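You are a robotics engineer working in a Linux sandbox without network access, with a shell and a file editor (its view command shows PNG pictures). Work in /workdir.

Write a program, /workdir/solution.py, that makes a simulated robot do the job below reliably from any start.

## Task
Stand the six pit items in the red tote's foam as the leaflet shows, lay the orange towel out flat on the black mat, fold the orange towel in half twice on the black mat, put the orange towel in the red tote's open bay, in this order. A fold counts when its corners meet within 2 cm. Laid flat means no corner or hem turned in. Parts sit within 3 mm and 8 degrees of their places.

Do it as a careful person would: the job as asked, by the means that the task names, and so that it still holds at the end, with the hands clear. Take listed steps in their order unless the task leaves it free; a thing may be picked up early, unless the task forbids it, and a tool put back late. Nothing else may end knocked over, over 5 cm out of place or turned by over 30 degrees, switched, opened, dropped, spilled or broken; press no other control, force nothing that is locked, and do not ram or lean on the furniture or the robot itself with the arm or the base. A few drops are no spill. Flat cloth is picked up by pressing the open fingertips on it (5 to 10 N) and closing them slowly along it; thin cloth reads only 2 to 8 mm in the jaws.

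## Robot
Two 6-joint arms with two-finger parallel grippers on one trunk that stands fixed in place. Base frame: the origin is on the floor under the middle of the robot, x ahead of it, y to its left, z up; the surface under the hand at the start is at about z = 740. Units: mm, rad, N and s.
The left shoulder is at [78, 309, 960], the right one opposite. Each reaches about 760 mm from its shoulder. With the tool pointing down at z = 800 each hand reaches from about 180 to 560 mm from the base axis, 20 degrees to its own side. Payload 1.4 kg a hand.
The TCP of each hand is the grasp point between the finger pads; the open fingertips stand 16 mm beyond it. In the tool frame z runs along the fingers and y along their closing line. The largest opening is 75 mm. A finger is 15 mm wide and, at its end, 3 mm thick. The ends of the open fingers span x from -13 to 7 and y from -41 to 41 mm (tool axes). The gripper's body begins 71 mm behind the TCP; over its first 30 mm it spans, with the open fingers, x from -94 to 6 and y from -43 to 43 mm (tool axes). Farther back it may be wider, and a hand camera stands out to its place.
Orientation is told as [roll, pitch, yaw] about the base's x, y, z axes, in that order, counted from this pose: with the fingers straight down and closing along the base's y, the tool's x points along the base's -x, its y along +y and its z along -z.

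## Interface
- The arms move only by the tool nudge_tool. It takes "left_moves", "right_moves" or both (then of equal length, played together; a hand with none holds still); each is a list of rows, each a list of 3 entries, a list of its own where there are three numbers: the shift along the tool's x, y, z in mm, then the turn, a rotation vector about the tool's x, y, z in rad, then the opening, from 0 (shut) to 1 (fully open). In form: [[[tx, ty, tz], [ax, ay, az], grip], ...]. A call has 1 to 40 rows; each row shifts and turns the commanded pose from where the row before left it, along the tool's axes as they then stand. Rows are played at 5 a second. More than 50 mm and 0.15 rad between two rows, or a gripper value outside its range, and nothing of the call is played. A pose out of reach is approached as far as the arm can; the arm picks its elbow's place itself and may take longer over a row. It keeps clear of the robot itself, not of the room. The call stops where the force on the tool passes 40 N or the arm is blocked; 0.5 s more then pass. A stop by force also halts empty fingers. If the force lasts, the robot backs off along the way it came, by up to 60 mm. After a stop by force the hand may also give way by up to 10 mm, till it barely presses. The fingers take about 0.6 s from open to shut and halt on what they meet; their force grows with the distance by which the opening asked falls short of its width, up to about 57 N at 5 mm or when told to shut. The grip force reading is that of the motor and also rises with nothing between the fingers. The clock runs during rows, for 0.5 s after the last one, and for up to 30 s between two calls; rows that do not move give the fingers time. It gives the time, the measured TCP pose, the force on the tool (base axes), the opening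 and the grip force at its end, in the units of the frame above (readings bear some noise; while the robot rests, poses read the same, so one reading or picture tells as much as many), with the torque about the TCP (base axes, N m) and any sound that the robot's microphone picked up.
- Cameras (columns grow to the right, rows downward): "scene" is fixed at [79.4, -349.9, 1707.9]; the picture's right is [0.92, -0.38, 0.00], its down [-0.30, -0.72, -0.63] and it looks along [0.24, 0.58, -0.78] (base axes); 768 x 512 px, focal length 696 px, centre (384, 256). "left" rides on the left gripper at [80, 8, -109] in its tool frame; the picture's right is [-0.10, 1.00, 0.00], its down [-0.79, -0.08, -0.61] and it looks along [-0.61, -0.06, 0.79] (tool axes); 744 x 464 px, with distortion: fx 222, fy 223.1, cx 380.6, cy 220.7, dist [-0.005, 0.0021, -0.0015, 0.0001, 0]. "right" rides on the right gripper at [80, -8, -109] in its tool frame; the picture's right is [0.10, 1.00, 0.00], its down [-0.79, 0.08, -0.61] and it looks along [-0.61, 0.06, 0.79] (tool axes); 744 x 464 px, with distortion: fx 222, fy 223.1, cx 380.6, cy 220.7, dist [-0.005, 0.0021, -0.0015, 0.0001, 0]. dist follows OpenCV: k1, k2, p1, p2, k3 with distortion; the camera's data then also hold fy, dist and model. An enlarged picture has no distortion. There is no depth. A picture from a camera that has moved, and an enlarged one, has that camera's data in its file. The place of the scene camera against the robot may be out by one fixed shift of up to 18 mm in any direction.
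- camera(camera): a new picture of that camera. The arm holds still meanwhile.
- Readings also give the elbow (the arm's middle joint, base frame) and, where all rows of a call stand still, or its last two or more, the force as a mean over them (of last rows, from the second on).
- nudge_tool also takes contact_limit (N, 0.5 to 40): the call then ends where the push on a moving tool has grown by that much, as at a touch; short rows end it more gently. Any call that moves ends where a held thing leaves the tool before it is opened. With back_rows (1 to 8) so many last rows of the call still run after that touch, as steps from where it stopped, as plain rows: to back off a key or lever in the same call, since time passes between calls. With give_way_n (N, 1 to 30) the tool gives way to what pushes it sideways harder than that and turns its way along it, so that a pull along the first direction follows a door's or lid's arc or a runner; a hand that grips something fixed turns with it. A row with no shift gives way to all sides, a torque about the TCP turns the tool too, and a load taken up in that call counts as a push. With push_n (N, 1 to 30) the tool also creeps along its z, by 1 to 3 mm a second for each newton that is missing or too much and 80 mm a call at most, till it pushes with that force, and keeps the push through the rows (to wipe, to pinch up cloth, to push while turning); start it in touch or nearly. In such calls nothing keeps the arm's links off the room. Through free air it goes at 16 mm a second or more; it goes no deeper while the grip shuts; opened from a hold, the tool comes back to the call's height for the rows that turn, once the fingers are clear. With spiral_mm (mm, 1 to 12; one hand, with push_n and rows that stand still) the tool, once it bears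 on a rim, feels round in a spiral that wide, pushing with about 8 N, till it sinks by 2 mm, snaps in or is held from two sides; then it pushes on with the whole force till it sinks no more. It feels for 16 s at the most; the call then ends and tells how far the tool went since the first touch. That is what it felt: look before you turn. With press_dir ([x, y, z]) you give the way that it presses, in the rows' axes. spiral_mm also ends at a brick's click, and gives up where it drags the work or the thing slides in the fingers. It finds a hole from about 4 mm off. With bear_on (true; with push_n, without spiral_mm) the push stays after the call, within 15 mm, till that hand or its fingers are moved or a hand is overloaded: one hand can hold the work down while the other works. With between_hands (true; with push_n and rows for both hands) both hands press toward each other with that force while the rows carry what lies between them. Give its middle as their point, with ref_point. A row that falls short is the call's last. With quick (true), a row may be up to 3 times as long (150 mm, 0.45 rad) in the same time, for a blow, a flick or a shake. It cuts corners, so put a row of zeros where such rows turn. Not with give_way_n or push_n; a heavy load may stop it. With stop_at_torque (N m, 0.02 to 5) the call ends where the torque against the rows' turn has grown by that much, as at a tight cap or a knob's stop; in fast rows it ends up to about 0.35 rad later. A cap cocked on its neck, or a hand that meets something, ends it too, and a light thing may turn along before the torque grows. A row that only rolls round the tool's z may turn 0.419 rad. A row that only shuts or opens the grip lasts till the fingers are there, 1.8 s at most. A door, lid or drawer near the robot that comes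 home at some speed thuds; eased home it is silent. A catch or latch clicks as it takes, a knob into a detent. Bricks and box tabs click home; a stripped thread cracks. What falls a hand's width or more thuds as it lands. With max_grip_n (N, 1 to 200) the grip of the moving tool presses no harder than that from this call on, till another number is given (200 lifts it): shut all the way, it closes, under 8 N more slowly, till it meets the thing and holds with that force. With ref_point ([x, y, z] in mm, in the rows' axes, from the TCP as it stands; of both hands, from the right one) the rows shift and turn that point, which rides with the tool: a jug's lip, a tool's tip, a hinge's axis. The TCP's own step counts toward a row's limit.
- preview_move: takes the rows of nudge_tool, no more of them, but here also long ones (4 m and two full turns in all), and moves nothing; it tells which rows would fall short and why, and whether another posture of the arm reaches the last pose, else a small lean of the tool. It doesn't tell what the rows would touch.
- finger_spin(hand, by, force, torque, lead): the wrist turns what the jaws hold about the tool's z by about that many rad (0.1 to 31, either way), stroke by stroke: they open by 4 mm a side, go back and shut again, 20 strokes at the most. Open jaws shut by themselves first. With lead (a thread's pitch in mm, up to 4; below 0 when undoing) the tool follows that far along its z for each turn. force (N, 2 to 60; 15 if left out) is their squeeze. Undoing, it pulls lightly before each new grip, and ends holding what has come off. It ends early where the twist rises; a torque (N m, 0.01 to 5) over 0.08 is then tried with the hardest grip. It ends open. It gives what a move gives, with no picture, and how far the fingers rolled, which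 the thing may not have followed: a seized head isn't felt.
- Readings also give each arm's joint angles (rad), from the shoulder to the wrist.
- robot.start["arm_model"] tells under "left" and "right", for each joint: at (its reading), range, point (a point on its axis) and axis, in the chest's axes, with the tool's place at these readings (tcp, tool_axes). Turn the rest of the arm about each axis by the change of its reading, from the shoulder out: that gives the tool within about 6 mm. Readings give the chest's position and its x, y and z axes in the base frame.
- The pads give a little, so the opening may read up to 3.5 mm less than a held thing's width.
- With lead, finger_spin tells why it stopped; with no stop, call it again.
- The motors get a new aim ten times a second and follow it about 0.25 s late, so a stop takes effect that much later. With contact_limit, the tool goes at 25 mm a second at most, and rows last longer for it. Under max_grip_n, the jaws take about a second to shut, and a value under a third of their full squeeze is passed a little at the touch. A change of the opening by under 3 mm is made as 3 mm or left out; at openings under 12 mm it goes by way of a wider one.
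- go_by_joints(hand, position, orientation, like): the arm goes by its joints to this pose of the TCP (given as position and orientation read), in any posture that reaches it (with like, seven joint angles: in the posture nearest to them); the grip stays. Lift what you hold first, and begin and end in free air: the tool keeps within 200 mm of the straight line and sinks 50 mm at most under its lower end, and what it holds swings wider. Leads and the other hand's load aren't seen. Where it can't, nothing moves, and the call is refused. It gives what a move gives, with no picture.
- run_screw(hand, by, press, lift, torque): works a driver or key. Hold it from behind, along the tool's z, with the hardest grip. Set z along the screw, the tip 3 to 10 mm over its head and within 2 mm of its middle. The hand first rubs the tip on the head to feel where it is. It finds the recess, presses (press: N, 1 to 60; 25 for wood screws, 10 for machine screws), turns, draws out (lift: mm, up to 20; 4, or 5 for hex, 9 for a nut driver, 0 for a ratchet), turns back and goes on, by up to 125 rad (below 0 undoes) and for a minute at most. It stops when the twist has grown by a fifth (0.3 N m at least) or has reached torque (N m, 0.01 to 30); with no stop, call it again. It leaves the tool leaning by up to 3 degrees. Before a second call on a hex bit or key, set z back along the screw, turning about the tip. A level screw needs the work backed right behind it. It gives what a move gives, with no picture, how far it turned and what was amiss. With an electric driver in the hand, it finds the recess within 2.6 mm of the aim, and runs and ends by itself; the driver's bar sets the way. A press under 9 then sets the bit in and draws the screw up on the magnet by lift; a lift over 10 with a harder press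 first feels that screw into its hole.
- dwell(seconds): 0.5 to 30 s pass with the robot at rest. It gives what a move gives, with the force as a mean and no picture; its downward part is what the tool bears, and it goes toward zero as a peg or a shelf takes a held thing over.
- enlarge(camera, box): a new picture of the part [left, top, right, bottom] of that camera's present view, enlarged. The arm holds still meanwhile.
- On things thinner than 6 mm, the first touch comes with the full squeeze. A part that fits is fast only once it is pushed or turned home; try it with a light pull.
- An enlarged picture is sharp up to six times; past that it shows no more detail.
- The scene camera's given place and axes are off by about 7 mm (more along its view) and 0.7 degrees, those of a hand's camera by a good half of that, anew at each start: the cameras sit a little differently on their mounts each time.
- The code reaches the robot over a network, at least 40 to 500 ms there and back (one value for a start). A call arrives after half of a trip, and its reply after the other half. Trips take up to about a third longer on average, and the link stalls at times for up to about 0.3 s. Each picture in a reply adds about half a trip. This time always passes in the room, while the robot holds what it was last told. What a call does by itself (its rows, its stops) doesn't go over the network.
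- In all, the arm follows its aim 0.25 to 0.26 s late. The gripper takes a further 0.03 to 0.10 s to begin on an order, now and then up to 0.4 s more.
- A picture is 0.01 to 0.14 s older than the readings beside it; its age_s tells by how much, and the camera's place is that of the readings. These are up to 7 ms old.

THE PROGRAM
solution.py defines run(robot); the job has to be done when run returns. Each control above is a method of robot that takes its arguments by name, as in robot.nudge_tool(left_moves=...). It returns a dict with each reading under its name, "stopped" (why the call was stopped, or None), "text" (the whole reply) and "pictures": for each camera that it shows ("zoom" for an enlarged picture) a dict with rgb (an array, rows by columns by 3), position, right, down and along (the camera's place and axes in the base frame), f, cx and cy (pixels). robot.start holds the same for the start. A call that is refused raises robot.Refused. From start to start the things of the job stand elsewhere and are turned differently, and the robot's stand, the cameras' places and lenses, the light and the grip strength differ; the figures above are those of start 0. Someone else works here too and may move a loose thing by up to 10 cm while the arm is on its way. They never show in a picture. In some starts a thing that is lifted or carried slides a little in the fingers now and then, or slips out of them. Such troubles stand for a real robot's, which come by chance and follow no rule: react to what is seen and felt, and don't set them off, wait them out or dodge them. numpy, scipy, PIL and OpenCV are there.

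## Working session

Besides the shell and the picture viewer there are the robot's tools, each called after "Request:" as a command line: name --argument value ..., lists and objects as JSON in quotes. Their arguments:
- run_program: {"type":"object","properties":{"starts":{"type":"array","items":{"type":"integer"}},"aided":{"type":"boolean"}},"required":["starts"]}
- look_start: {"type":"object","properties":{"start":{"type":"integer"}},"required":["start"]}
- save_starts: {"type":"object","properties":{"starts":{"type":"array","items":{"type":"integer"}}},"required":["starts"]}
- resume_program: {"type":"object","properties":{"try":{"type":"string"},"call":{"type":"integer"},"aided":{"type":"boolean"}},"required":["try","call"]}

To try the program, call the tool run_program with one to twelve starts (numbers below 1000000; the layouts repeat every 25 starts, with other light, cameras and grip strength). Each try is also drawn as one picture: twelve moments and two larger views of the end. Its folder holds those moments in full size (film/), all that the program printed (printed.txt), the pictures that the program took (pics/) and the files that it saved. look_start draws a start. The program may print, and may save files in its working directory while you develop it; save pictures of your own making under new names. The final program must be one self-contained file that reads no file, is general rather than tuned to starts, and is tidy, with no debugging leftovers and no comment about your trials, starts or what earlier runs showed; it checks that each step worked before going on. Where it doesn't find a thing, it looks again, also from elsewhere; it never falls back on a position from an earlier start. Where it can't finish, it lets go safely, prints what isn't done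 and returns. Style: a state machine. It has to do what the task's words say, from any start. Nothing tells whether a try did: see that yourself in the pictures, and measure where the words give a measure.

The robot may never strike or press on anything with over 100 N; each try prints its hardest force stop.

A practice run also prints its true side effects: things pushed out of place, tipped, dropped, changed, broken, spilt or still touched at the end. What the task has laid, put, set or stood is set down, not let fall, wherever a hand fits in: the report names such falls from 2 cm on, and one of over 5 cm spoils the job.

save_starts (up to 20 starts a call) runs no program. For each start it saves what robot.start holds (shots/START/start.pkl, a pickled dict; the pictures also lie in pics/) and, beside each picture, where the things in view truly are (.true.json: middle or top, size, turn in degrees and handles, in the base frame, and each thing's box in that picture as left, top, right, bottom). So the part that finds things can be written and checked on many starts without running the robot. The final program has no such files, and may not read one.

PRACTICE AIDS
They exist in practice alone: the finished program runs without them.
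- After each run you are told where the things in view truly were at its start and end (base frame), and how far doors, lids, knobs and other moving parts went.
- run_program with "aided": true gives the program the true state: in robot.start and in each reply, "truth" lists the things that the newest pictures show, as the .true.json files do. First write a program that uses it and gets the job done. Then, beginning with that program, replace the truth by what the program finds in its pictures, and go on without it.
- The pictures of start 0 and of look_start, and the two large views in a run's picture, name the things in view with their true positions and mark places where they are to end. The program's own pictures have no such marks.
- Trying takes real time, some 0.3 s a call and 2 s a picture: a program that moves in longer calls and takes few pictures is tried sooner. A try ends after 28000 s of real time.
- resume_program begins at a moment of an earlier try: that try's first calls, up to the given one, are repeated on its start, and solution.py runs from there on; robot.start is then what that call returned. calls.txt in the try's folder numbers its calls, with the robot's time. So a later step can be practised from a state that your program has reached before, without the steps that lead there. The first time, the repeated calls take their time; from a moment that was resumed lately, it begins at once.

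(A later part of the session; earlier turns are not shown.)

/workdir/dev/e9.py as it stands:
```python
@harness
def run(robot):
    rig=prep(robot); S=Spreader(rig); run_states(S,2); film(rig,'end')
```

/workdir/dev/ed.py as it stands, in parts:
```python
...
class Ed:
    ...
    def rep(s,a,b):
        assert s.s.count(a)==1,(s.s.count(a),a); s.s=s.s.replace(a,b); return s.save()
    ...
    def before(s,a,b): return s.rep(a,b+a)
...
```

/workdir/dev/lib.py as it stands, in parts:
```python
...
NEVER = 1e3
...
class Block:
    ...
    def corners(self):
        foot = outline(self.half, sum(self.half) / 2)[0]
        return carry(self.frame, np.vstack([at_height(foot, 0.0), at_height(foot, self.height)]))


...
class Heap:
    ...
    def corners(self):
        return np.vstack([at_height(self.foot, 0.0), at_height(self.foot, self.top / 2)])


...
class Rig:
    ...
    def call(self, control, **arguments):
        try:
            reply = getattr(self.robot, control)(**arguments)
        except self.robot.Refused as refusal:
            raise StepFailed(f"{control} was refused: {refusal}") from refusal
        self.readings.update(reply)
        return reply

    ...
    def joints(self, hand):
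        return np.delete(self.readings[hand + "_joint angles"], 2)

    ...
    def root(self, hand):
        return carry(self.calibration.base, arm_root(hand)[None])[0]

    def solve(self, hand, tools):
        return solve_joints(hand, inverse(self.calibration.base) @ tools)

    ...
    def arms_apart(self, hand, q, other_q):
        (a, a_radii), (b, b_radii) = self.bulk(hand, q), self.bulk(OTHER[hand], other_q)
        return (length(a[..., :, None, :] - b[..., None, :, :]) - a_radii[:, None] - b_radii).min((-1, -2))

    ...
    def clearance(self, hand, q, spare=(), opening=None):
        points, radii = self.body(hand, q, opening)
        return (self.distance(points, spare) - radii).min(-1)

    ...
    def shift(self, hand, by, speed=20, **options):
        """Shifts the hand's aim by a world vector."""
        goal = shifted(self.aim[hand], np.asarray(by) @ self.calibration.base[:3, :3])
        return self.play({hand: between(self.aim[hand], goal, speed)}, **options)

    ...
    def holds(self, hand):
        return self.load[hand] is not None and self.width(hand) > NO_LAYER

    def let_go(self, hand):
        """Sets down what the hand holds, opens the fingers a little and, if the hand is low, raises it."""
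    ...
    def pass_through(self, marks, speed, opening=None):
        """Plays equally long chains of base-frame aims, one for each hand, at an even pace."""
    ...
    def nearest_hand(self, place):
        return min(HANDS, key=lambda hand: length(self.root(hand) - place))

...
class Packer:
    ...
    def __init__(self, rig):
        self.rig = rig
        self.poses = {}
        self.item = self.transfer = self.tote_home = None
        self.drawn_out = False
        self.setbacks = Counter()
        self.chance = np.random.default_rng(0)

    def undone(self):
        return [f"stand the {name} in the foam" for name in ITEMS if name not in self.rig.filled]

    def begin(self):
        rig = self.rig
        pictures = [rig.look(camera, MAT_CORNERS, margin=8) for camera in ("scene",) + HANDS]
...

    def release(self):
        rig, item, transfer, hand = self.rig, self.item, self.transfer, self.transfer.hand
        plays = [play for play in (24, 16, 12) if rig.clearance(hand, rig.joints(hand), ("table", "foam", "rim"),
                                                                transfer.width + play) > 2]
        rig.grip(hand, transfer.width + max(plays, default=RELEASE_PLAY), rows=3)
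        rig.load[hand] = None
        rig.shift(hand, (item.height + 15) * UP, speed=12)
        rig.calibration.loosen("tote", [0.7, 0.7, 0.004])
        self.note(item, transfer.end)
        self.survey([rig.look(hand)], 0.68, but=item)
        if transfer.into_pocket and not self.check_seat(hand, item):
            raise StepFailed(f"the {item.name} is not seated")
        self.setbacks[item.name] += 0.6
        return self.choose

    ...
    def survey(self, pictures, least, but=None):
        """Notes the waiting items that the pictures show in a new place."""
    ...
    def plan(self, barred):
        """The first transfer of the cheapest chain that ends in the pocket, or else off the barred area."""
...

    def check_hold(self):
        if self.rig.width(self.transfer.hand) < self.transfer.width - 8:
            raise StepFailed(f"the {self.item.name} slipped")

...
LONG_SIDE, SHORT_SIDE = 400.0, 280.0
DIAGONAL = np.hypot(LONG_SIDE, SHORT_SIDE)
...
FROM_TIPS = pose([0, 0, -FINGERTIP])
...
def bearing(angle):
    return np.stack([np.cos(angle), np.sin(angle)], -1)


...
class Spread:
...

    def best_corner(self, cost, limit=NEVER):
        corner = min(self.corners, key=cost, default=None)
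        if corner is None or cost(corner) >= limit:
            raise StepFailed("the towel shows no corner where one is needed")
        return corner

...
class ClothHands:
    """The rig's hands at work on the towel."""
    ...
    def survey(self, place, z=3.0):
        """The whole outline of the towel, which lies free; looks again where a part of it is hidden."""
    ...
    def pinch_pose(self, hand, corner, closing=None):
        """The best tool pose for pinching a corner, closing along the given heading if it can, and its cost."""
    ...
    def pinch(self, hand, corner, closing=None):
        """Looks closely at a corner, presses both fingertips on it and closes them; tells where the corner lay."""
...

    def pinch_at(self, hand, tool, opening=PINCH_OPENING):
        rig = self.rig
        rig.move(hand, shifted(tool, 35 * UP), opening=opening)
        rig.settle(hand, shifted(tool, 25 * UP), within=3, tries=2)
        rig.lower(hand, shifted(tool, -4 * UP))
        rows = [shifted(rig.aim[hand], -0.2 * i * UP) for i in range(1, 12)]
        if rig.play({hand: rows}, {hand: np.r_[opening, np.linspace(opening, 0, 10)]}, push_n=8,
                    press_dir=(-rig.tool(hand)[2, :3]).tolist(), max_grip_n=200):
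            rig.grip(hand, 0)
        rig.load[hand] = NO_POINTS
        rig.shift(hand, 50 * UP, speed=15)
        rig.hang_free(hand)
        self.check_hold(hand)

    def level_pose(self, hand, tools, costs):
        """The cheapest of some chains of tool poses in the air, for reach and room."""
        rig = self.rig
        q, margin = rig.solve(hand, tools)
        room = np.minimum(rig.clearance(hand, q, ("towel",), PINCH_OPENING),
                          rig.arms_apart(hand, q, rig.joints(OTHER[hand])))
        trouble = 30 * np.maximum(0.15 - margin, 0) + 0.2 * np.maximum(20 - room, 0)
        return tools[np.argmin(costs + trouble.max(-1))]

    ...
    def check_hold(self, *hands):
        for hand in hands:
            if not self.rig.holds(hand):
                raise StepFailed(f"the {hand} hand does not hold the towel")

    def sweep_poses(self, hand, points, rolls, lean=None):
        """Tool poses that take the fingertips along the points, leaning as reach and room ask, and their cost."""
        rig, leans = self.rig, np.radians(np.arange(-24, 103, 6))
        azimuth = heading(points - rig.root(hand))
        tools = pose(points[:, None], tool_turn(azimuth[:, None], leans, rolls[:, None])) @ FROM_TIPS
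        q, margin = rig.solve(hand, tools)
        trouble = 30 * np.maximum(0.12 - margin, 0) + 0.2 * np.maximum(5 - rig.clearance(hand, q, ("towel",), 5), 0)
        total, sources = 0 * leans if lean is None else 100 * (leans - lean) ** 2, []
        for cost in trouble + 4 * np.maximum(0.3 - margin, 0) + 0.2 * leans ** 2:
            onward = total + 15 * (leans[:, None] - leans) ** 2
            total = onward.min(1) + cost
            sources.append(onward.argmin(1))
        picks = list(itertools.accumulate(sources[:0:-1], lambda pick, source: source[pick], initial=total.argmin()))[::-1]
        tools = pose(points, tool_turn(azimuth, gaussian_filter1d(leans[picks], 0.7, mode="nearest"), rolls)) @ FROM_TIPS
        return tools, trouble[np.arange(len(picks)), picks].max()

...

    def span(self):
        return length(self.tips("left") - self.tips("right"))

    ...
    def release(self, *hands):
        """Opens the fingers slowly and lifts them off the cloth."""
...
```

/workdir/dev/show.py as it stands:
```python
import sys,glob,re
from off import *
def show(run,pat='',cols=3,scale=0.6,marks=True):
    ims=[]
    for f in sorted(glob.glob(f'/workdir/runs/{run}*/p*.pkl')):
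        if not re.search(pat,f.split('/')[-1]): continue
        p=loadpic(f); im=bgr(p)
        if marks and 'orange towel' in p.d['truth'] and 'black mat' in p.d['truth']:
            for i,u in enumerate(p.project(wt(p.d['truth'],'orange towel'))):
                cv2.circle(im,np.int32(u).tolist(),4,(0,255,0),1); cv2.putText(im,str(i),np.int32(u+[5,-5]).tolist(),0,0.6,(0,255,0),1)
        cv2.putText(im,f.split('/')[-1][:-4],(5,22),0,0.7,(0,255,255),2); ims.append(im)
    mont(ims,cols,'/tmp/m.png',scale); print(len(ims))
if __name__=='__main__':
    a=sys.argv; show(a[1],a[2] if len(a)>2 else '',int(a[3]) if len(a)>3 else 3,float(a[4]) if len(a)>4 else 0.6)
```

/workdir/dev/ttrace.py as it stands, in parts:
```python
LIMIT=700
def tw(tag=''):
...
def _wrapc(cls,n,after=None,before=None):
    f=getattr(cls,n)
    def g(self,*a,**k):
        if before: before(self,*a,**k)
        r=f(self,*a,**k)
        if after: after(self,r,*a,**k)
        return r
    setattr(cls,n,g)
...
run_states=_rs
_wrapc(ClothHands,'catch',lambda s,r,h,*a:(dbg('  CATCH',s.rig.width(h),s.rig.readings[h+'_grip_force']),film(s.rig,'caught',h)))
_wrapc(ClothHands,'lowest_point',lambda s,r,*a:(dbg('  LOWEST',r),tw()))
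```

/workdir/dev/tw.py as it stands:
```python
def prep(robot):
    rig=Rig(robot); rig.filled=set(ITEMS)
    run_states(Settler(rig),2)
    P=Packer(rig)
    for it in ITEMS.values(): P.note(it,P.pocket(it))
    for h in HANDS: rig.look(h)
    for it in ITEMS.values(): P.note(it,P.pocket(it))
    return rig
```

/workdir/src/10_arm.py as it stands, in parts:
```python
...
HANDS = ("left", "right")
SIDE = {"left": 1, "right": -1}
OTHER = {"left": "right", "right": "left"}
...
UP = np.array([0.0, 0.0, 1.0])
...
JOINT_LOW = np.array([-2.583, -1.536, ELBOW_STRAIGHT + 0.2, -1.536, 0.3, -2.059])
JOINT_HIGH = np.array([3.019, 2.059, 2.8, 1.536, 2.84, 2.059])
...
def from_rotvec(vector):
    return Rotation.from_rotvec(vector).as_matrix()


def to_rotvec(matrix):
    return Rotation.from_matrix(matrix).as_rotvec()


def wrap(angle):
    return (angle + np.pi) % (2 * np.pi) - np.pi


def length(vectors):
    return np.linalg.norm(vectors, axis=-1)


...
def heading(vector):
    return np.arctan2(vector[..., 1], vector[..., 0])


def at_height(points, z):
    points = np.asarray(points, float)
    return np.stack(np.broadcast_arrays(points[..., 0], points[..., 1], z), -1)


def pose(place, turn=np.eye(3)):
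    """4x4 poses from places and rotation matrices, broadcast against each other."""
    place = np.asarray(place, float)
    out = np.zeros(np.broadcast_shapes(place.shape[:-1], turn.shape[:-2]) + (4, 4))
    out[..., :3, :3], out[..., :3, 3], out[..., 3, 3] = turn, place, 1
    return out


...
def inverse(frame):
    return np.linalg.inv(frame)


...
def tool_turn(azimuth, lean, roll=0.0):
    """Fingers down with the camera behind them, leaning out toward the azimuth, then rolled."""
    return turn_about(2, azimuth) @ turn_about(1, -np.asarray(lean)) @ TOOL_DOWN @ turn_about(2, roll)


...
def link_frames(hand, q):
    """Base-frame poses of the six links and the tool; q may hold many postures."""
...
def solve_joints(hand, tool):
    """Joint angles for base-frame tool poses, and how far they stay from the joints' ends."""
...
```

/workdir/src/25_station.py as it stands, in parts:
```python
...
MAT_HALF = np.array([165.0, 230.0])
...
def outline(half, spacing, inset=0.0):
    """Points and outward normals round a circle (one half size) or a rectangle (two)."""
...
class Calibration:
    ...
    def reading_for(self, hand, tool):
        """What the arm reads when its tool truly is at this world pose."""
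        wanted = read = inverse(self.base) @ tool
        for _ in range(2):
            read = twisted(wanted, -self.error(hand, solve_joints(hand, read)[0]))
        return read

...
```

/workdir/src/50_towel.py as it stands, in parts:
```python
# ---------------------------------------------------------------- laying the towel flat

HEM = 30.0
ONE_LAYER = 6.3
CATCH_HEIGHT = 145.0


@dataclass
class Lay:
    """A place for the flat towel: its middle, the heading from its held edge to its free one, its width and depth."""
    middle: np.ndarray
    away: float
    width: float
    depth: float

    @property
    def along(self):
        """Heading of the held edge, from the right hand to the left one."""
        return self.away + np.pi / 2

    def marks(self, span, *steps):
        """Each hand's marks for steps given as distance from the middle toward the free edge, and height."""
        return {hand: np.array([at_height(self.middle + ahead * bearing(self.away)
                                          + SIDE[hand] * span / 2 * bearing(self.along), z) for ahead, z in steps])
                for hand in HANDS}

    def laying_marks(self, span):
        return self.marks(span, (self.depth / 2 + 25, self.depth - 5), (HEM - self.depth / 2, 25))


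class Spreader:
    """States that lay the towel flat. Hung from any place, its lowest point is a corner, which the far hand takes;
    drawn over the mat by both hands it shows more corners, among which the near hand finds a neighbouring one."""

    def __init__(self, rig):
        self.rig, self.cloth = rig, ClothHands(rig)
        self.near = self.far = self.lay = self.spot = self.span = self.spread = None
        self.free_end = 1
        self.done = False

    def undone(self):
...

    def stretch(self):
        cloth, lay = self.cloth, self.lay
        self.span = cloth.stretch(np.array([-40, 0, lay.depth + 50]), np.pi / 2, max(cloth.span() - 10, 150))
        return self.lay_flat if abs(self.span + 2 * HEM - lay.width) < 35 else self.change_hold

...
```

View /tmp/m.png

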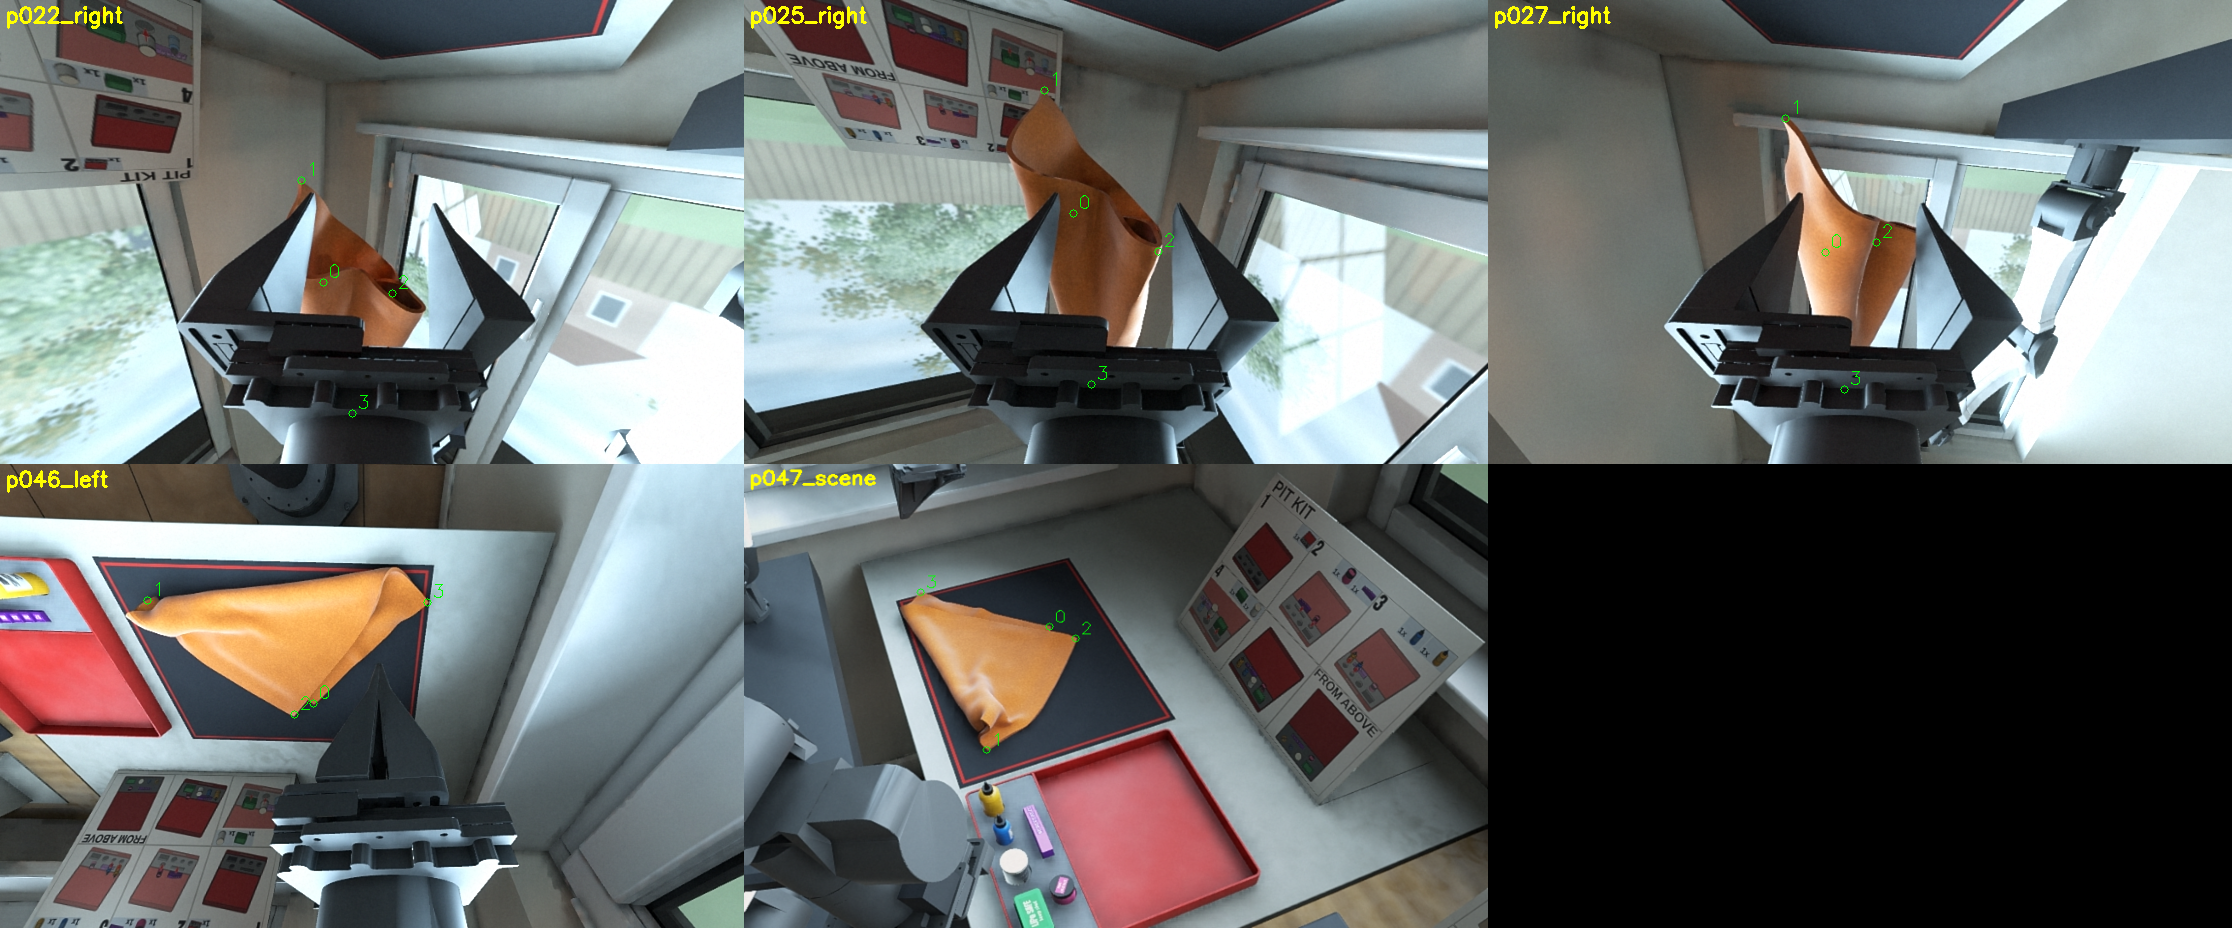

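```bash
cd /workdir; mkdir -p old; cp src/45_cloth.py old/45_air.py; cp src/50_towel.py old/50_air.py
cat dev/ed.py; cat dev/harness.py; cat dev/build.py; sed -n 1,75p src/10_arm.py
```

```text
import glob
class Ed:
    def __init__(s,n): s.f=glob.glob(f'/workdir/src/{n}_*.py')[0] if isinstance(n,int) or n.isdigit() else n; s.s=open(s.f).read()
    def rep(s,a,b):
        assert s.s.count(a)==1,(s.s.count(a),a); s.s=s.s.replace(a,b); return s.save()
    def span(s,a,z,b):
        assert s.s.count(a)==1,(s.s.count(a),a); i=s.s.index(a); j=s.s.index(z,i+1) if z else len(s.s); s.s=s.s[:i]+b+s.s[j:]; return s.save()
    def before(s,a,b): return s.rep(a,b+a)
    def save(s): open(s.f,'w').write(s.s); return s
import sys, os, time, pickle, traceback, io
class Spy:
    def __init__(s, robot):
        s.r = robot; s.start = robot.start; s.Refused = robot.Refused; s.n = 0; s.truth = {}; s.t0=time.time(); s.rig=None
        s.upd(robot.start); s.log=open('log.txt','w',buffering=1)
    def upd(s, r):
        for t in r.get('truth') or []: s.truth[t['name']] = t
    def __getattr__(s, name):
        def f(**k):
            t = time.time(); r = getattr(s.r, name)(**k); s.n += 1; s.upd(r)
            o = f'  [{s.n}] {name} '
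            for h in ('left','right'):
                if h+'_moves' in k and name=='nudge_tool':
                    o += f"{h[0]}x{len(k[h+'_moves'])} p{r[h+'_position']} F{r[h+'_wrist_force']} w{r[h+'_gripper_width']} g{r[h+'_grip_force']} "
            o += ' '.join(f'{a}={b}' for a, b in k.items() if not a.endswith('_moves'))
            extra=[l for l in r['text'].split('\n') if not l.startswith(('left_','right_','time_s','chest','taken','enlarged','head pan')) and 'joints allow' not in l]
            s.log.write(o + f" t={r.get('time_s')} real={time.time()-t:.1f} {r['stopped'] or ''} {extra or ''}\n")
            return r
        return f
SPY=None
def dbg(*a): SPY.log.write(' '.join(str(np.round(x,2) if isinstance(x,(np.ndarray,float)) else x) for x in a)+'\n')
def keep(name,obj): pickle.dump(obj,open(name+'.pkl','wb'))
def picdump(p): return dict(camera=p.camera,rgb=p.rgb.astype(np.uint8),focal=p.focal,centre=p.centre,dist=p.dist,frame=p.frame,hidden=p.hidden,locked=p.locked)
def wtruth(name):
    if name not in SPY.truth or 'black mat' not in SPY.truth: return None
    m=SPY.truth['black mat']; W=inverse(flat_pose(m['top'][0],m['top'][1],np.radians(m['yaw']+90),742.)); t=SPY.truth[name]
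    if 'own_corners' in t: return carry(W,np.array(t['own_corners'])).round(), t['lies_open']
    return carry(W,np.array([t['centre']]))[0].round(1), t['yaw']-m['yaw']-90, t['tilt']
_see=Calibration.see_station
def _see2(self,p,*a,**k):
    f=_see(self,p,*a,**k)
    if SPY and SPY.n: dbg(f'     fix {p.camera} {f.matched} {f.share:.2f} d',np.degrees(f.change[:3]).round(1),f.change[3:6].round(1),'sd',np.sqrt(np.diag(f.cov))[3:6].round(1),'tote',self['tote'].round(2))
    return f
Calibration.see_station=_see2
_reg=Rig.register
def _reg2(self,p,*a,**k):
    _reg(self,p,*a,**k)
    d=picdump(p); d['covered']=cv2.imencode('.png',p.covered)[1]; d['truth']=dict(SPY.truth); d['base']=self.calibration.base
    d['tools']={h:self.tool(h) for h in HANDS}; d['widths']={h:self.width(h) for h in HANDS}; d['tote']=self.calibration.tote
    d['rgb']=cv2.imencode('.png',d['rgb'])[1]; d['hidden']=cv2.imencode('.png',d['hidden'])[1]
    keep(f'p{SPY.n:03d}_{p.camera}',d)
    return p
Rig.register=_reg2
_init=Rig.__init__
def _init2(self,robot): _init(self,robot); SPY.rig=self
Rig.__init__=_init2
def harness(fn):
    def run(robot):
        global SPY
        np.set_printoptions(suppress=True,linewidth=200)
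        SPY = Spy(robot); out=sys.stdout; sys.stdout=SPY.log
        try: fn(SPY)
        except Exception: SPY.log.write(traceback.format_exc()); out.write(traceback.format_exc()[-200:])
        sys.stdout=out; [print(l.strip()[:150]) for l in open('log.txt') if l.startswith(('Setback','Not done','The pit'))]; print('real %.0f s'%(time.time()-SPY.t0))
    return run
import glob,sys,symtable,builtins,ast,re
parts=[open(f).read().rstrip()+'\n' for f in sorted(glob.glob('/workdir/src/*.py'))]
code='\n\n'.join(parts)
open('/workdir/dev/lib.py','w').write(code)
def check(code):
    top=symtable.symtable(code,'s','exec')
    known={s.get_name() for s in top.get_symbols() if s.is_assigned() or s.is_imported() or s.is_namespace()}|set(dir(builtins))
    def walk(t):
        for s in t.get_symbols():
            if s.is_referenced() and (s.is_global() or t is top) and s.get_name() not in known|{'self'}: print('UNDEFINED',s.get_name(),'in',t.get_name())
        for c in t.get_children(): walk(c)
    walk(top)
    tree=ast.parse(code)
    defined=set(re.findall(r'def (\w+)',code))|set(re.findall(r'^    (\w+)(?:, (?:\w+))* ?[:=]',code,re.M))
    for n in ast.walk(tree):
        if isinstance(n,ast.Attribute) and isinstance(n.ctx,ast.Store): defined.add(n.attr)
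    for n in ast.walk(tree):
        if isinstance(n,ast.Attribute) and n.attr not in defined:
            v=n.value; nm=v.id if isinstance(v,ast.Name) else v.attr if isinstance(v,ast.Attribute) else None
            if nm in('self','rig','picture','calibration','item','transfer','cloth'): print('NO ATTR',nm,n.attr,n.lineno)
if len(sys.argv)>1:
    if sys.argv[1]!='final':
        code+='\n\n'+open('/workdir/dev/harness.py').read()+''.join('\n\n'+open(f).read() for f in sys.argv[1:])
    open('/workdir/solution.py','w').write(code)
    compile(code,'solution.py','exec')
check(code)
# ---------------------------------------------------------------- poses and the arms' geometry

HANDS = ("left", "right")
SIDE = {"left": 1, "right": -1}
OTHER = {"left": "right", "right": "left"}
FULL_OPENING = 75.0
FINGERTIP = 16.0
UP = np.array([0.0, 0.0, 1.0])
TOOL_DOWN = np.diag([-1.0, 1.0, -1.0])
UPPER_ARM, FOREARM, WRIST_LINK = 264.0, np.array([-60.0, 0.0, 245.0]), 74.0
WRIST_TO_TCP = np.array([44.0, 0.0, 166.3])
ELBOW_STRAIGHT = np.arctan2(60, 245)
JOINT_LOW = np.array([-2.583, -1.536, ELBOW_STRAIGHT + 0.2, -1.536, 0.3, -2.059])
JOINT_HIGH = np.array([3.019, 2.059, 2.8, 1.536, 2.84, 2.059])


def turn_about(axis, angle):
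    """Rotation matrices about one coordinate axis; the angle may be an array."""
    angle = np.asarray(angle, float)
    i, j = (axis + 1) % 3, (axis + 2) % 3
    turn = np.zeros(angle.shape + (3, 3))
    turn[..., axis, axis] = 1
    turn[..., i, i] = turn[..., j, j] = np.cos(angle)
    turn[..., j, i] = np.sin(angle)
    turn[..., i, j] = -np.sin(angle)
    return turn


def from_rotvec(vector):
    return Rotation.from_rotvec(vector).as_matrix()


def to_rotvec(matrix):
    return Rotation.from_matrix(matrix).as_rotvec()


def wrap(angle):
    return (angle + np.pi) % (2 * np.pi) - np.pi


def length(vectors):
    return np.linalg.norm(vectors, axis=-1)


def unit(vectors):
    return vectors / (np.linalg.norm(vectors, axis=-1, keepdims=True) + 1e-9)


def heading(vector):
    return np.arctan2(vector[..., 1], vector[..., 0])


def at_height(points, z):
    points = np.asarray(points, float)
    return np.stack(np.broadcast_arrays(points[..., 0], points[..., 1], z), -1)


def pose(place, turn=np.eye(3)):
    """4x4 poses from places and rotation matrices, broadcast against each other."""
    place = np.asarray(place, float)
    out = np.zeros(np.broadcast_shapes(place.shape[:-1], turn.shape[:-2]) + (4, 4))
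    out[..., :3, :3], out[..., :3, 3], out[..., 3, 3] = turn, place, 1
    return out


def flat_pose(x, y, yaw, z=0.0):
    return pose(np.stack(np.broadcast_arrays(x, y, z), -1), turn_about(2, yaw))


def inverse(frame):
    return np.linalg.inv(frame)


def carry(frame, points):
    """Points (rows) given in a frame, or in each of many frames, told outside it."""
```

```bash
cd /workdir/dev; cat > e_.py <<'E'
from ed import Ed
e=Ed(45)
e.span("    def level_pose(self","    def check_hold","")
e.rep("""        self.rig = rig

    def tips(self, hand):
        return (self.rig.tool(hand) @ inverse(FROM_TIPS))[:3, 3]
""","""        self.rig = rig
        self.skew = dict.fromkeys(HANDS, 0.0)

    def tips(self, hand):
        return (self.rig.tool(hand) @ inverse(FROM_TIPS))[:3, 3]

    def strain(self, hand, points):
        \"\"\"How near to the limits of the arm's reach these places of its fingertips are.\"\"\"
        distance = length((points - self.rig.root(hand))[..., :2])
        easy = np.interp(points[..., 2], (0, 150, 300, 500), (570, 650, 680, 630))
        return (np.maximum(distance - easy, 0) / 45) ** 3 + (np.maximum(210 - distance, 0) / 30) ** 2
""")
e.rep("        rig.shift(hand, 50 * UP, speed=15)\n","        rig.shift(hand, 40 * UP, speed=15)\n")
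e.before("    def pinch_at(self","""    def pinch_edge(self, corners):
        \"\"\"Pinches a corner with each hand, and notes how the closing lines lie to the edge between them.\"\"\"
        along = heading(corners["left"].place - corners["right"].place)
        for hand in sorted(HANDS, key=lambda hand: -length(corners[hand].place - self.rig.root(hand)[:2])):
            self.pinch(hand, corners[hand], along)
            self.skew[hand] = heading(self.rig.tool(hand)[:3, 1]) - along

""")
e.span("    def sweep_poses(self","    def span(self",'''    def sweep_poses(self, hand, points, rolls):
        """Tool poses that take the fingertips along the points, leaning as reach and room ask."""
        rig, leans = self.rig, np.radians(np.arange(-24, 103, 6))
        azimuth = heading(points - rig.root(hand))
        tools = pose(points[:, None], tool_turn(azimuth[:, None], leans, rolls[:, None])) @ FROM_TIPS
        q, margin = rig.solve(hand, tools)
        costs = (30 * np.maximum(0.12 - margin, 0) + 4 * np.maximum(0.3 - margin, 0) + 0.2 * leans ** 2
                 + 0.2 * np.maximum(5 - rig.clearance(hand, q, ("towel",), 5), 0))
        total, sources = 100 * (leans - np.pi + rig.joints(hand)[1:4].sum()) ** 2, []
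        for cost in costs:
            onward = total + 15 * (leans[:, None] - leans) ** 2
            total = onward.min(1) + cost
            sources.append(onward.argmin(1))
        picks = list(itertools.accumulate(sources[:0:-1], lambda pick, source: source[pick], initial=total.argmin()))
        return pose(points, tool_turn(azimuth, gaussian_filter1d(leans[picks[::-1]], 0.7, mode="nearest"), rolls)) @ FROM_TIPS

    def sweep(self, ways, along=None, speed=35):
        """Takes the holding fingertips through marks, while the held edge turns to a heading, if one is given."""
        rig, aims = self.rig, {}
        for hand, marks in ways.items():
            marks = np.vstack([self.tips(hand), marks])
            points = np.linspace(marks[:-1], marks[1:], 11, axis=1)[:, 1:].reshape(-1, 3)
            share = np.minimum(np.arange(1, len(points) + 1) / 10, 1)
            roll = -SIDE[hand] * rig.joints(hand)[5]
            rolls = np.zeros(len(points))
            if along is not None:
                rolls = heading(points - rig.root(hand)) - along - self.skew[hand] - np.pi / 2
                rolls = np.clip(rolls - np.pi * np.round((rolls[0] - roll) / np.pi), -1.85, 1.85)
            tools = self.sweep_poses(hand, points, roll + share * (rolls - roll))
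            rest = to_rotvec(rig.tool(hand)[:3, :3] @ tools[0, :3, :3].T)
            tools = pose(points, from_rotvec((1 - share)[:, None] * rest) @ tools[:, :3, :3]) @ FROM_TIPS
            q = solve_joints(hand, np.array([rig.calibration.reading_for(hand, tool) for tool in tools]))[0]
            aims[hand] = link_frames(hand, np.clip(q, JOINT_LOW + 0.02, JOINT_HIGH - 0.02))[6]
        rig.pass_through(aims, speed)
        self.check_hold(*ways)

''')
e.span("    def stretch(self","    def release",'''    def stretch(self, middle, along):
        """Holds the towel up between both hands and draws it taut; tells the fingertips' distance."""
        wanted = self.span() - 70
        while wanted < DIAGONAL and self.span() > wanted - 28:
            wanted += 40 if self.span() > wanted - 18 else 22
            self.sweep({hand: [middle + at_height(SIDE[hand] * wanted / 2 * bearing(along), 0.0)] for hand in HANDS}, along)
        return self.span()

''')
e.before("@dataclass\nclass Corner","""def off_mat(places):
    return length(np.maximum(abs(places[..., :2]) - MAT_HALF, 0))


""")
open('/workdir/src/50_towel.py','w').write('''# ---------------------------------------------------------------- laying the towel flat

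HEM = 30.0


def choices(*values):
    return [grid.ravel() for grid in np.meshgrid(*values)]


@dataclass
class Edge:
    """A line on the table, or many: its middle, and the heading across it that leads away from the robot."""
    middle: np.ndarray
    away: float

    def __getitem__(self, index):
        return Edge(self.middle[index], self.away[index])

    @property
    def along(self):
        """Heading from the right hand's end to the left one's."""
        return self.away + np.pi / 2

    def mark(self, hand, span, ahead=0.0, z=0.0):
        beside = SIDE[hand] * span / 2 * bearing(self.along)
        return at_height(self.middle + beside + np.asarray(ahead)[..., None] * bearing(self.away), z)

    def marks(self, span, *steps):
        """Each hand's marks for steps given as distance beyond the line, and height."""
        return {hand: np.array([self.mark(hand, span, *step) for step in steps]) for hand in HANDS}


class Spreader:
    """States that lay the towel flat, in rounds. Wherever it is held, its corners hang lowest, and they lie open
    once it is drawn over the mat. Taken by two neighbouring corners, it is laid out toward the robot."""

    def __init__(self, rig):
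        self.rig, self.cloth = rig, ClothHands(rig)
        self.edge = self.width = self.depth = self.spread = self.pair = None
        self.rounds = 0
        self.done = False

    def undone(self):
        return [] if self.done else ["lay the towel flat"]

    def burden(self, ways, outline):
        """How hard it is for the hands to go these ways, and how far an outline lies off the mat."""
        return sum(self.cloth.strain(hand, ways[hand]).max(0) + (off_mat(outline[hand]).max(0) / 12) ** 2 for hand in HANDS)

    def begin(self):
        """Chooses which edge of the flat towel faces the robot, and where."""
        plans = []
        middles = np.column_stack(choices(np.arange(-50.0, 1, 5), np.arange(-40.0, 41, 5)))
        for away, width, depth in ((0.0, LONG_SIDE, SHORT_SIDE), (np.pi / 2, SHORT_SIDE, LONG_SIDE)):
            edges = Edge(middles - depth / 2 * bearing(away), np.full(len(middles), away))
            costs = length(middles) / 30 + depth / 200 + self.burden(
                edges.marks(width - 2 * HEM, (HEM, 0), (depth + 25, depth)), edges.marks(width, (0, 0), (depth, 0)))
            plans.append((costs.min(), edges[costs.argmin()], width, depth))
        _, self.edge, self.width, self.depth = min(plans, key=lambda plan: plan[0])
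        return self.inspect

    def inspect(self):
        self.spread = self.cloth.survey(np.zeros(2))
        self.done = self.spread.is_flat()
        if self.done or self.rounds >= 14:
            return None
        self.rounds += 1
        self.pair = self.best_pair()
        return self.trail if self.pair is None else self.take_edge

    def best_pair(self):
        """A corner for each hand, most like the ends of the wanted edge; None where the hands cannot take two."""
        rig, options = self.rig, {hand: [] for hand in HANDS}
        chance = np.random.default_rng(self.rounds)
        for hand, corner in itertools.product(HANDS, self.spread.corners):
            tool, cost = self.cloth.pinch_pose(hand, corner)
            options[hand].append((corner, rig.solve(hand, tool)[0],
                                  cost + corner.doubt + chance.uniform(0, max(self.rounds - 4, 0))))
        best, least = None, NEVER
        for (left, left_q, left_cost), (right, right_q, right_cost) in itertools.product(*options.values()):
            line = left.place - right.place
            cost = (left_cost + right_cost + abs(length(line) - self.width) / 40
                    + 2 * wrap(heading(line) - self.edge.along) ** 2)
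            if cost < least and length(line) > 220 and rig.arms_apart("left", left_q, right_q) > 50:
                best, least = {"left": left, "right": right}, cost
        return best

    def trail(self):
        """One hand lifts the towel and draws it out toward the other hand."""
        rig, cloth = self.rig, self.cloth
        hand = rig.nearest_hand(at_height(self.spread.rim.mean(0), 0.0))
        cloth.pinch(hand, self.spread.best_corner(lambda corner: cloth.pinch_pose(hand, corner)[1] + corner.doubt))
        places = np.column_stack(choices(np.linspace(-120, 110, 9), np.linspace(-190, 200, 14)))
        start, end = (places[index] for index in choices(*[np.arange(len(places))] * 2))
        costs = (cloth.strain(hand, at_height(start, 0.0)) + ((400 - length(end - start)) / 60) ** 2
                 + sum(cloth.strain(each, at_height(end, 0.0)) for each in HANDS)
                 + wrap(heading(end - start) - heading(rig.root(OTHER[hand]) - rig.root(hand))) ** 2)
        start, end = start[costs.argmin()], end[costs.argmin()]
        cloth.sweep({hand: [at_height((cloth.tips(hand)[:2] + start) / 2, 300.0), at_height(start, 450.0)]})
        cloth.sweep({hand: [at_height(start + share * (end - start), z)
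                            for share, z in ((0.3, 350), (0.6, 250), (0.85, 140), (1, 35))]}, speed=25)
        cloth.release(hand)
        return self.inspect

    def take_edge(self):
        cloth = self.cloth
        cloth.pinch_edge(self.pair)
        left, right = self.pair.values()
        beyond = Edge(left.place, heading(left.place - right.place) - np.pi / 2)
        clean = max(left.doubt, right.doubt) < 2.5 and ((self.spread.rim - left.place) @ bearing(beyond.away)).min() > -35
        span = cloth.stretch(np.array([-40, 0, 410.0]), heading(self.rig.root("left") - self.rig.root("right")))
        return self.lay_out if clean and abs(span + 100 - self.width) < 35 else self.draw_out

    def draw_out(self):
        """Draws the towel away from the robot, so that the corners that hang lowest lie in reach."""
        cloth, span = self.cloth, self.cloth.span() - 10
        depth = np.interp(span, (200, 290, 390), (LONG_SIDE, SHORT_SIDE, 240))
        x, y, away, drawn = choices(np.arange(-160.0, 41, 10), np.arange(-220.0, 101, 10), np.radians(np.arange(0, 91, 15)),
                                    (depth - HEM) * np.array([0.55, 0.7, 0.85, 1]))

        def steps(drawn):
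            return (-25, depth + 25), (-25, depth - 5), (drawn, depth - drawn), (drawn, 25)

        edges = Edge(np.column_stack([x, y]), away)
        best = np.argmin(self.burden(edges.marks(span, (0, 0), *steps(drawn)), edges.marks(span + 110, (-10, 0), (drawn, 0)))
                         - drawn / 100 + length(edges.middle - self.edge.middle) / 200)
        self.lay_down(edges[best], span, steps(drawn[best]))
        return self.inspect

    def lay_out(self):
        depth = self.depth
        self.lay_down(self.edge, self.cloth.span() - 10, ((depth + 25, depth + 25), (depth + 25, depth - 5), (HEM, 20)))
        return self.inspect

    def lay_down(self, edge, span, steps):
        self.cloth.sweep(edge.marks(span, steps[0]), edge.along, speed=22)
        self.rig.call("dwell", seconds=1.0)
        self.cloth.sweep(edge.marks(span, *steps[1:]), edge.along, speed=18)
        self.cloth.release(*HANDS)

    def recover(self):
        """Lowers what the hands hold onto the mat."""
        rig, cloth = self.rig, self.cloth
        holders = [hand for hand in HANDS if rig.holds(hand)]
        for hand in set(HANDS) - set(holders):
            rig.let_go(hand)
        if holders:
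            cloth.sweep({hand: [at_height(np.clip(cloth.tips(hand)[:2], 70 - MAT_HALF, MAT_HALF - 70), z)
                                for z in (cloth.tips(hand)[2], 45.0)] for hand in holders})
            cloth.release(*holders)
        rig.blocks.pop("towel", None)
        return self.inspect
''')
e.before("    def best_corner(self","""    def is_flat(self):
        return self.area > 0.95 * LONG_SIDE * SHORT_SIDE

""")
t=Ed('/workdir/dev/ttrace.py')
t.span("_wrapc(ClothHands,'catch'",None,"")
t.rep("LIMIT=700","LIMIT=1100")
E
python3 e_.py; python3 build.py tw.py ttrace.py e9.py; grep -n "def tool_turn" -A12 ../src/10_arm.py; grep -n "MAT_HALF" ../src/25_station.py | head -2
```

```text
92:def tool_turn(azimuth, lean, roll=0.0):
93-    """Fingers down with the camera behind them, leaning out toward the azimuth, then rolled."""
94-    return turn_about(2, azimuth) @ turn_about(1, -np.asarray(lean)) @ TOOL_DOWN @ turn_about(2, roll)
95-
96-
97-def arm_root(hand):
98-    return np.array([60.0, 300.0 * SIDE[hand], 960.0])
99-
100-
101-def link_frames(hand, q):
102-    """Base-frame poses of the six links and the tool; q may hold many postures."""
103-    s = SIDE[hand]
104-    q = np.moveaxis(q, -1, 0)
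3:MAT_HALF = np.array([165.0, 230.0])
4:MAT_CORNERS = at_height(np.array([(1, 1), (-1, 1), (-1, -1), (1, -1)]) * MAT_HALF, 0.0)
```

Request:
resume_program --try "014_start2" --call 234 --aided true

```text
start 2: the program ran to its end; ended at 795 s after 138 calls; force stops 0; side effects: none; picture: runs/028_start2/film.png
truly, at the start (base frame, mm): yellow oil bottle middle [331.0, 49.0, 781.0], turned -98.0 degrees; blue cleaner bottle middle [533.0, 77.0, 778.0], turned 140.0 degrees; clear wheel tube middle [435.0, 94.0, 766.0], turned -50.0 degrees; green battery tin middle [536.0, 157.0, 759.0], turned -40.0 degrees; purple step gauge middle [372.0, 60.0, 756.0], turned -88.0 degrees; pink grease pot middle [284.0, -58.0, 759.0], turned 54.0 degrees; orange towel middle [460.0, 268.0, 768.0], its own corners [[373.0, 310.0, 745.0], [477.0, 198.0, 745.0], [396.0, 250.0, 769.0], [551.0, 367.0, 746.0]], 22% lying open; black mat top [435.0, 160.0, 742.0], turned -90.0 degrees; red tote's open bay top [471.0, -230.0, 744.0], turned -90.0 degrees; red tote middle [425.0, -230.0, 754.0], turned -90.0 degrees
truly, at the end (base frame, mm): yellow oil bottle middle [303.0, -137.0, 793.0], turned -127.0 degrees; blue cleaner bottle middle [303.0, -187.0, 790.0], turned 108.0 degrees; clear wheel tube middle [302.0, -241.0, 778.0], turned -66.0 degrees; green battery tin middle [303.0, -307.0, 771.0], turned 90.0 degrees; purple step gauge middle [345.0, -194.0, 768.0], turned -90.0 degrees; pink grease pot middle [344.0, -288.0, 771.0], turned 54.0 degrees; orange towel middle [407.0, 164.0, 746.0], its own corners [[545.0, 326.0, 747.0], [543.0, -31.0, 745.0], [270.0, -33.0, 745.0], [279.0, 366.0, 745.0]], 99% lying open; black mat top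 [435.0, 160.0, 742.0], turned -90.0 degrees; red tote's open bay top [469.0, -229.0, 744.0], turned -90.0 degrees; black motor box middle [340.0, -470.0, 758.0], turned 7.0 degrees; yellow wheel box middle [348.0, -545.0, 755.0], turned -4.0 degrees; red tote middle [423.0, -229.0, 754.0], turned -90.0 degrees; pit kit leaflet middle [797.0, -78.0, 873.0], turned -89.0 degrees; shipping label middle [508.0, -505.0, 815.0], turned -90.0 degrees; white shell box middle [395.0, -630.0, 774.0], turned 0.0 degrees; label feeder middle [546.0, -505.0, 777.0], turned -90.0 degrees
Setback: the right arm fell short (None).
real 748 s
```

```bash
cd /workdir/dev; ./T 028 | grep -v swept
```

```text
== /workdir/runs/028_start2/log.txt
STATE begin call 0 real 0
STATE look_at_fingers call 3 real 9
STATE begin call 7 real 18
STATE inspect call 7 real 18
 SPREAD area 0.25 open 0 (30,-16 a93 b3) (-38,88 a101 b2) (-41,131 a107 b2) (-67,150 a46 b7) (20,196 a117 b4) (60,226 a105 b3) (117,221 a89 b0) (144,100 a119 b3)
TOWEL [[-62,150,3],[42,38,3],[-39,90,27],[116,207,4]] 0.22
STATE take_edge call 10 real 24
 SPREAD area 0.62 open 352 (17,-5 a114 b4) (-31,86 a132 b0) (47,-17 a129 b3)
TOWEL [[-62,150,3],[42,38,3],[-39,90,27],[116,207,4]] 0.22
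 PINCH right [29 24] closing 100.0 lean 48.0 width 4.0 tips [43 41 20]
 SPREAD area 0.26 open 188 (-39,55 a81 b3) (64,233 a89 b4) (122,214 a100 b2) (129,-8 a100 b5)
TOWEL [[-62,148,3],[58,52,2],[-31,82,30],[123,209,3]] 0.22
 PINCH left [101 186] closing 70.0 lean -0.0 width 3.5 tips [103 185 9]
 SPAN 241.92
TOWEL stretched [[-71,164,182],[13,-160,245],[-96,-66,381],[-24,127,400]] 0.17
STATE draw_out call 33 real 162
TOWEL before release [[-54,135,3],[74,-210,7],[72,-116,12],[147,74,20]] 0.53
STATE inspect call 38 real 215
 SPREAD area 0.59 open 167 (78,-215 a78 b1) (-53,136 a86 b2) (116,140 a97 b4) (195,-0 a124 b2) (166,-198 a72 b7)
TOWEL [[-54,135,3],[74,-211,7],[65,-122,16],[160,103,7]] 0.58
 SPREAD area 0.57 open 0 (76,-213 a84 b1) (-53,136 a86 b2) (116,140 a96 b4) (155,-191 a71 b1)
TOWEL [[-54,135,3],[74,-211,7],[65,-122,16],[160,103,7]] 0.58
STATE take_edge call 43 real 228
 SPREAD area 0.59 open 79 (-54,139 a87 b1) (86,119 a123 b0) (114,140 a122 b0) (181,132 a103 b4) (156,-179 a98 b3) (77,-211 a88 b2)
TOWEL [[-54,135,3],[74,-211,7],[65,-122,16],[160,103,7]] 0.58
 PINCH right [ 69 -173] closing 110.0 lean 18.0 width 4.4 tips [ 68 -172 8]
 SPREAD area 0.62 open 290 (-56,130 a90 b1) (122,141 a115 b3) (218,-11 a104 b4) (213,-223 a51 b4)
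TOWEL [[-57,130,3],[66,-190,3],[68,-123,26],[160,103,7]] 0.57
 PINCH left [-38 96] closing 110.0 lean -0.0 width 3.7 tips [-40 95 18]
 SPAN 320.08
TOWEL stretched [[-43,161,385],[-49,-159,389],[31,-180,197],[-47,196,213]] 0.25
STATE draw_out call 63 real 331
TOWEL before release [[90,161,17],[86,-159,15],[-47,-177,3],[-73,212,6]] 0.73
STATE inspect call 68 real 377
 SPREAD area 0.76 open 76 (-55,-198 a90 b6) (-72,214 a92 b3) (137,203 a82 b3) (145,-197 a69 b6)
TOWEL [[68,194,9],[77,-184,9],[-47,-177,3],[-74,211,6]] 0.74
 SPREAD area 0.74 open 0 (-59,-195 a87 b6) (-72,214 a92 b3) (136,203 a76 b3) (138,-195 a73 b3)
TOWEL [[68,194,9],[77,-184,9],[-47,-177,3],[-74,211,6]] 0.74
STATE take_edge call 73 real 388
 SPREAD area 0.78 open 305 (-65,-183 a93 b3) (81,210 a130 b2) (147,221 a56 b7) (154,-187 a86 b3)
TOWEL [[68,194,9],[77,-184,9],[-47,-177,3],[-74,211,6]] 0.74
 PINCH right [ -52 -150] closing 92.0 lean -0.0 width 4.4 tips [ -54 -150 11]
 SPREAD area 0.77 open 346 (83,-196 a118 b1) (-79,200 a96 b2) (138,198 a111 b2) (154,-196 a63 b3) (152,-216 a46 b4)
TOWEL [[64,193,9],[73,-188,10],[-51,-162,2],[-81,199,6]] 0.73
 SPREAD area 0.78 open 446 (-79,201 a95 b2) (142,199 a100 b3) (147,-218 a83 b2)
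TOWEL [[64,193,9],[73,-188,10],[-51,-162,2],[-81,199,6]] 0.73
 PINCH left [-67 167] closing 92.0 lean -0.0 width 4.0 tips [-75 162 22]
 SPAN 322.53
TOWEL stretched [[14,179,217],[-22,-210,227],[-38,-159,395],[-42,168,389]] 0.19
STATE lay_out call 95 real 529
TOWEL before release [[139,180,3],[102,-211,3],[-102,-160,7],[-115,167,5]] 0.88
STATE inspect call 100 real 575
 SPREAD area 0.93 open 182 (-138,-190 a87 b4) (142,181 a89 b3) (104,-215 a91 b3)
TOWEL [[139,180,3],[102,-211,3],[-120,-181,3],[-136,197,7]] 0.97
 SPREAD area 0.94 open 0 (-135,-177 a114 b1) (-136,198 a91 b2) (142,181 a90 b3) (104,-215 a92 b3)
TOWEL [[139,180,3],[102,-211,3],[-120,-181,3],[-136,197,7]] 0.97
STATE take_edge call 105 real 588
 SPREAD area 0.27 open 424 (105,-212 a92 b2)
TOWEL [[139,180,3],[102,-211,3],[-120,-181,3],[-136,197,7]] 0.97
 PINCH right [ 97 -177] closing 84.0 lean 24.0 width 4.6 tips [ 107 -174 6]
 SPREAD area 0.27 open 478 (149,172 a88 b3)
TOWEL [[146,171,3],[112,-190,3],[-125,-193,3],[-131,197,9]] 0.97
 PINCH left [130 141] closing 84.0 lean 12.0 width 3.7 tips [130 135 7]
 SPAN 318.02
TOWEL stretched [[-27,162,404],[-27,-145,393],[-41,-201,175],[-70,187,161]] 0.17
STATE draw_out call 124 real 691
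TOWEL before release [[112,165,20],[100,-146,5],[-165,-193,3],[-156,206,3]] 0.95
STATE inspect call 129 real 729
Setback: the right arm fell short (None).
STATE recover call 130 real 730
STATE inspect call 130 real 730
 SPREAD area 0.92 open 238 (-164,-197 a96 b2) (137,157 a49 b1) (106,-192 a103 b1)
TOWEL [[110,166,5],[108,-191,3],[-165,-193,3],[-156,206,3]] 0.99
 SPREAD area 0.96 open 19 (-165,-196 a93 b2) (-158,207 a87 b0) (137,157 a49 b1) (107,-192 a103 b1)
TOWEL [[110,166,5],[108,-191,3],[-165,-193,3],[-156,206,3]] 0.99
 SPREAD area 0.96 open 0 (-165,-197 a92 b2) (-158,207 a87 b0) (121,161 a81 b1) (107,-192 a101 b1)
TOWEL [[110,166,5],[108,-191,3],[-165,-193,3],[-156,206,3]] 0.99
TOWEL end [[110,166,5],[108,-191,3],[-165,-193,3],[-156,206,3]] 0.99
```

```bash
cd /workdir/dev; ls ../runs/028_start2/*.pkl | xargs -n1 basename | tr '\n' ' '; python3 show.py 028_start2 'p(043|073|099|105|128|137|138|108|113)' 3 0.85
```

```text
p003_left.pkl p003_right.pkl p003_scene.pkl p004_left.pkl p005_right.pkl p006_left.pkl p007_right.pkl p010_left.pkl p013_right.pkl p021_left.pkl p033_scene.pkl p037_scene.pkl p041_left.pkl p043_left.pkl p046_right.pkl p053_left.pkl p063_scene.pkl p067_scene.pkl p071_left.pkl p073_left.pkl p076_right.pkl p083_left.pkl p085_left.pkl p095_scene.pkl p099_scene.pkl p103_left.pkl p105_left.pkl p107_right.pkl p114_left.pkl p124_scene.pkl p128_scene.pkl p133_left.pkl p135_left.pkl p137_left.pkl p138_scene.pkl 7
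```

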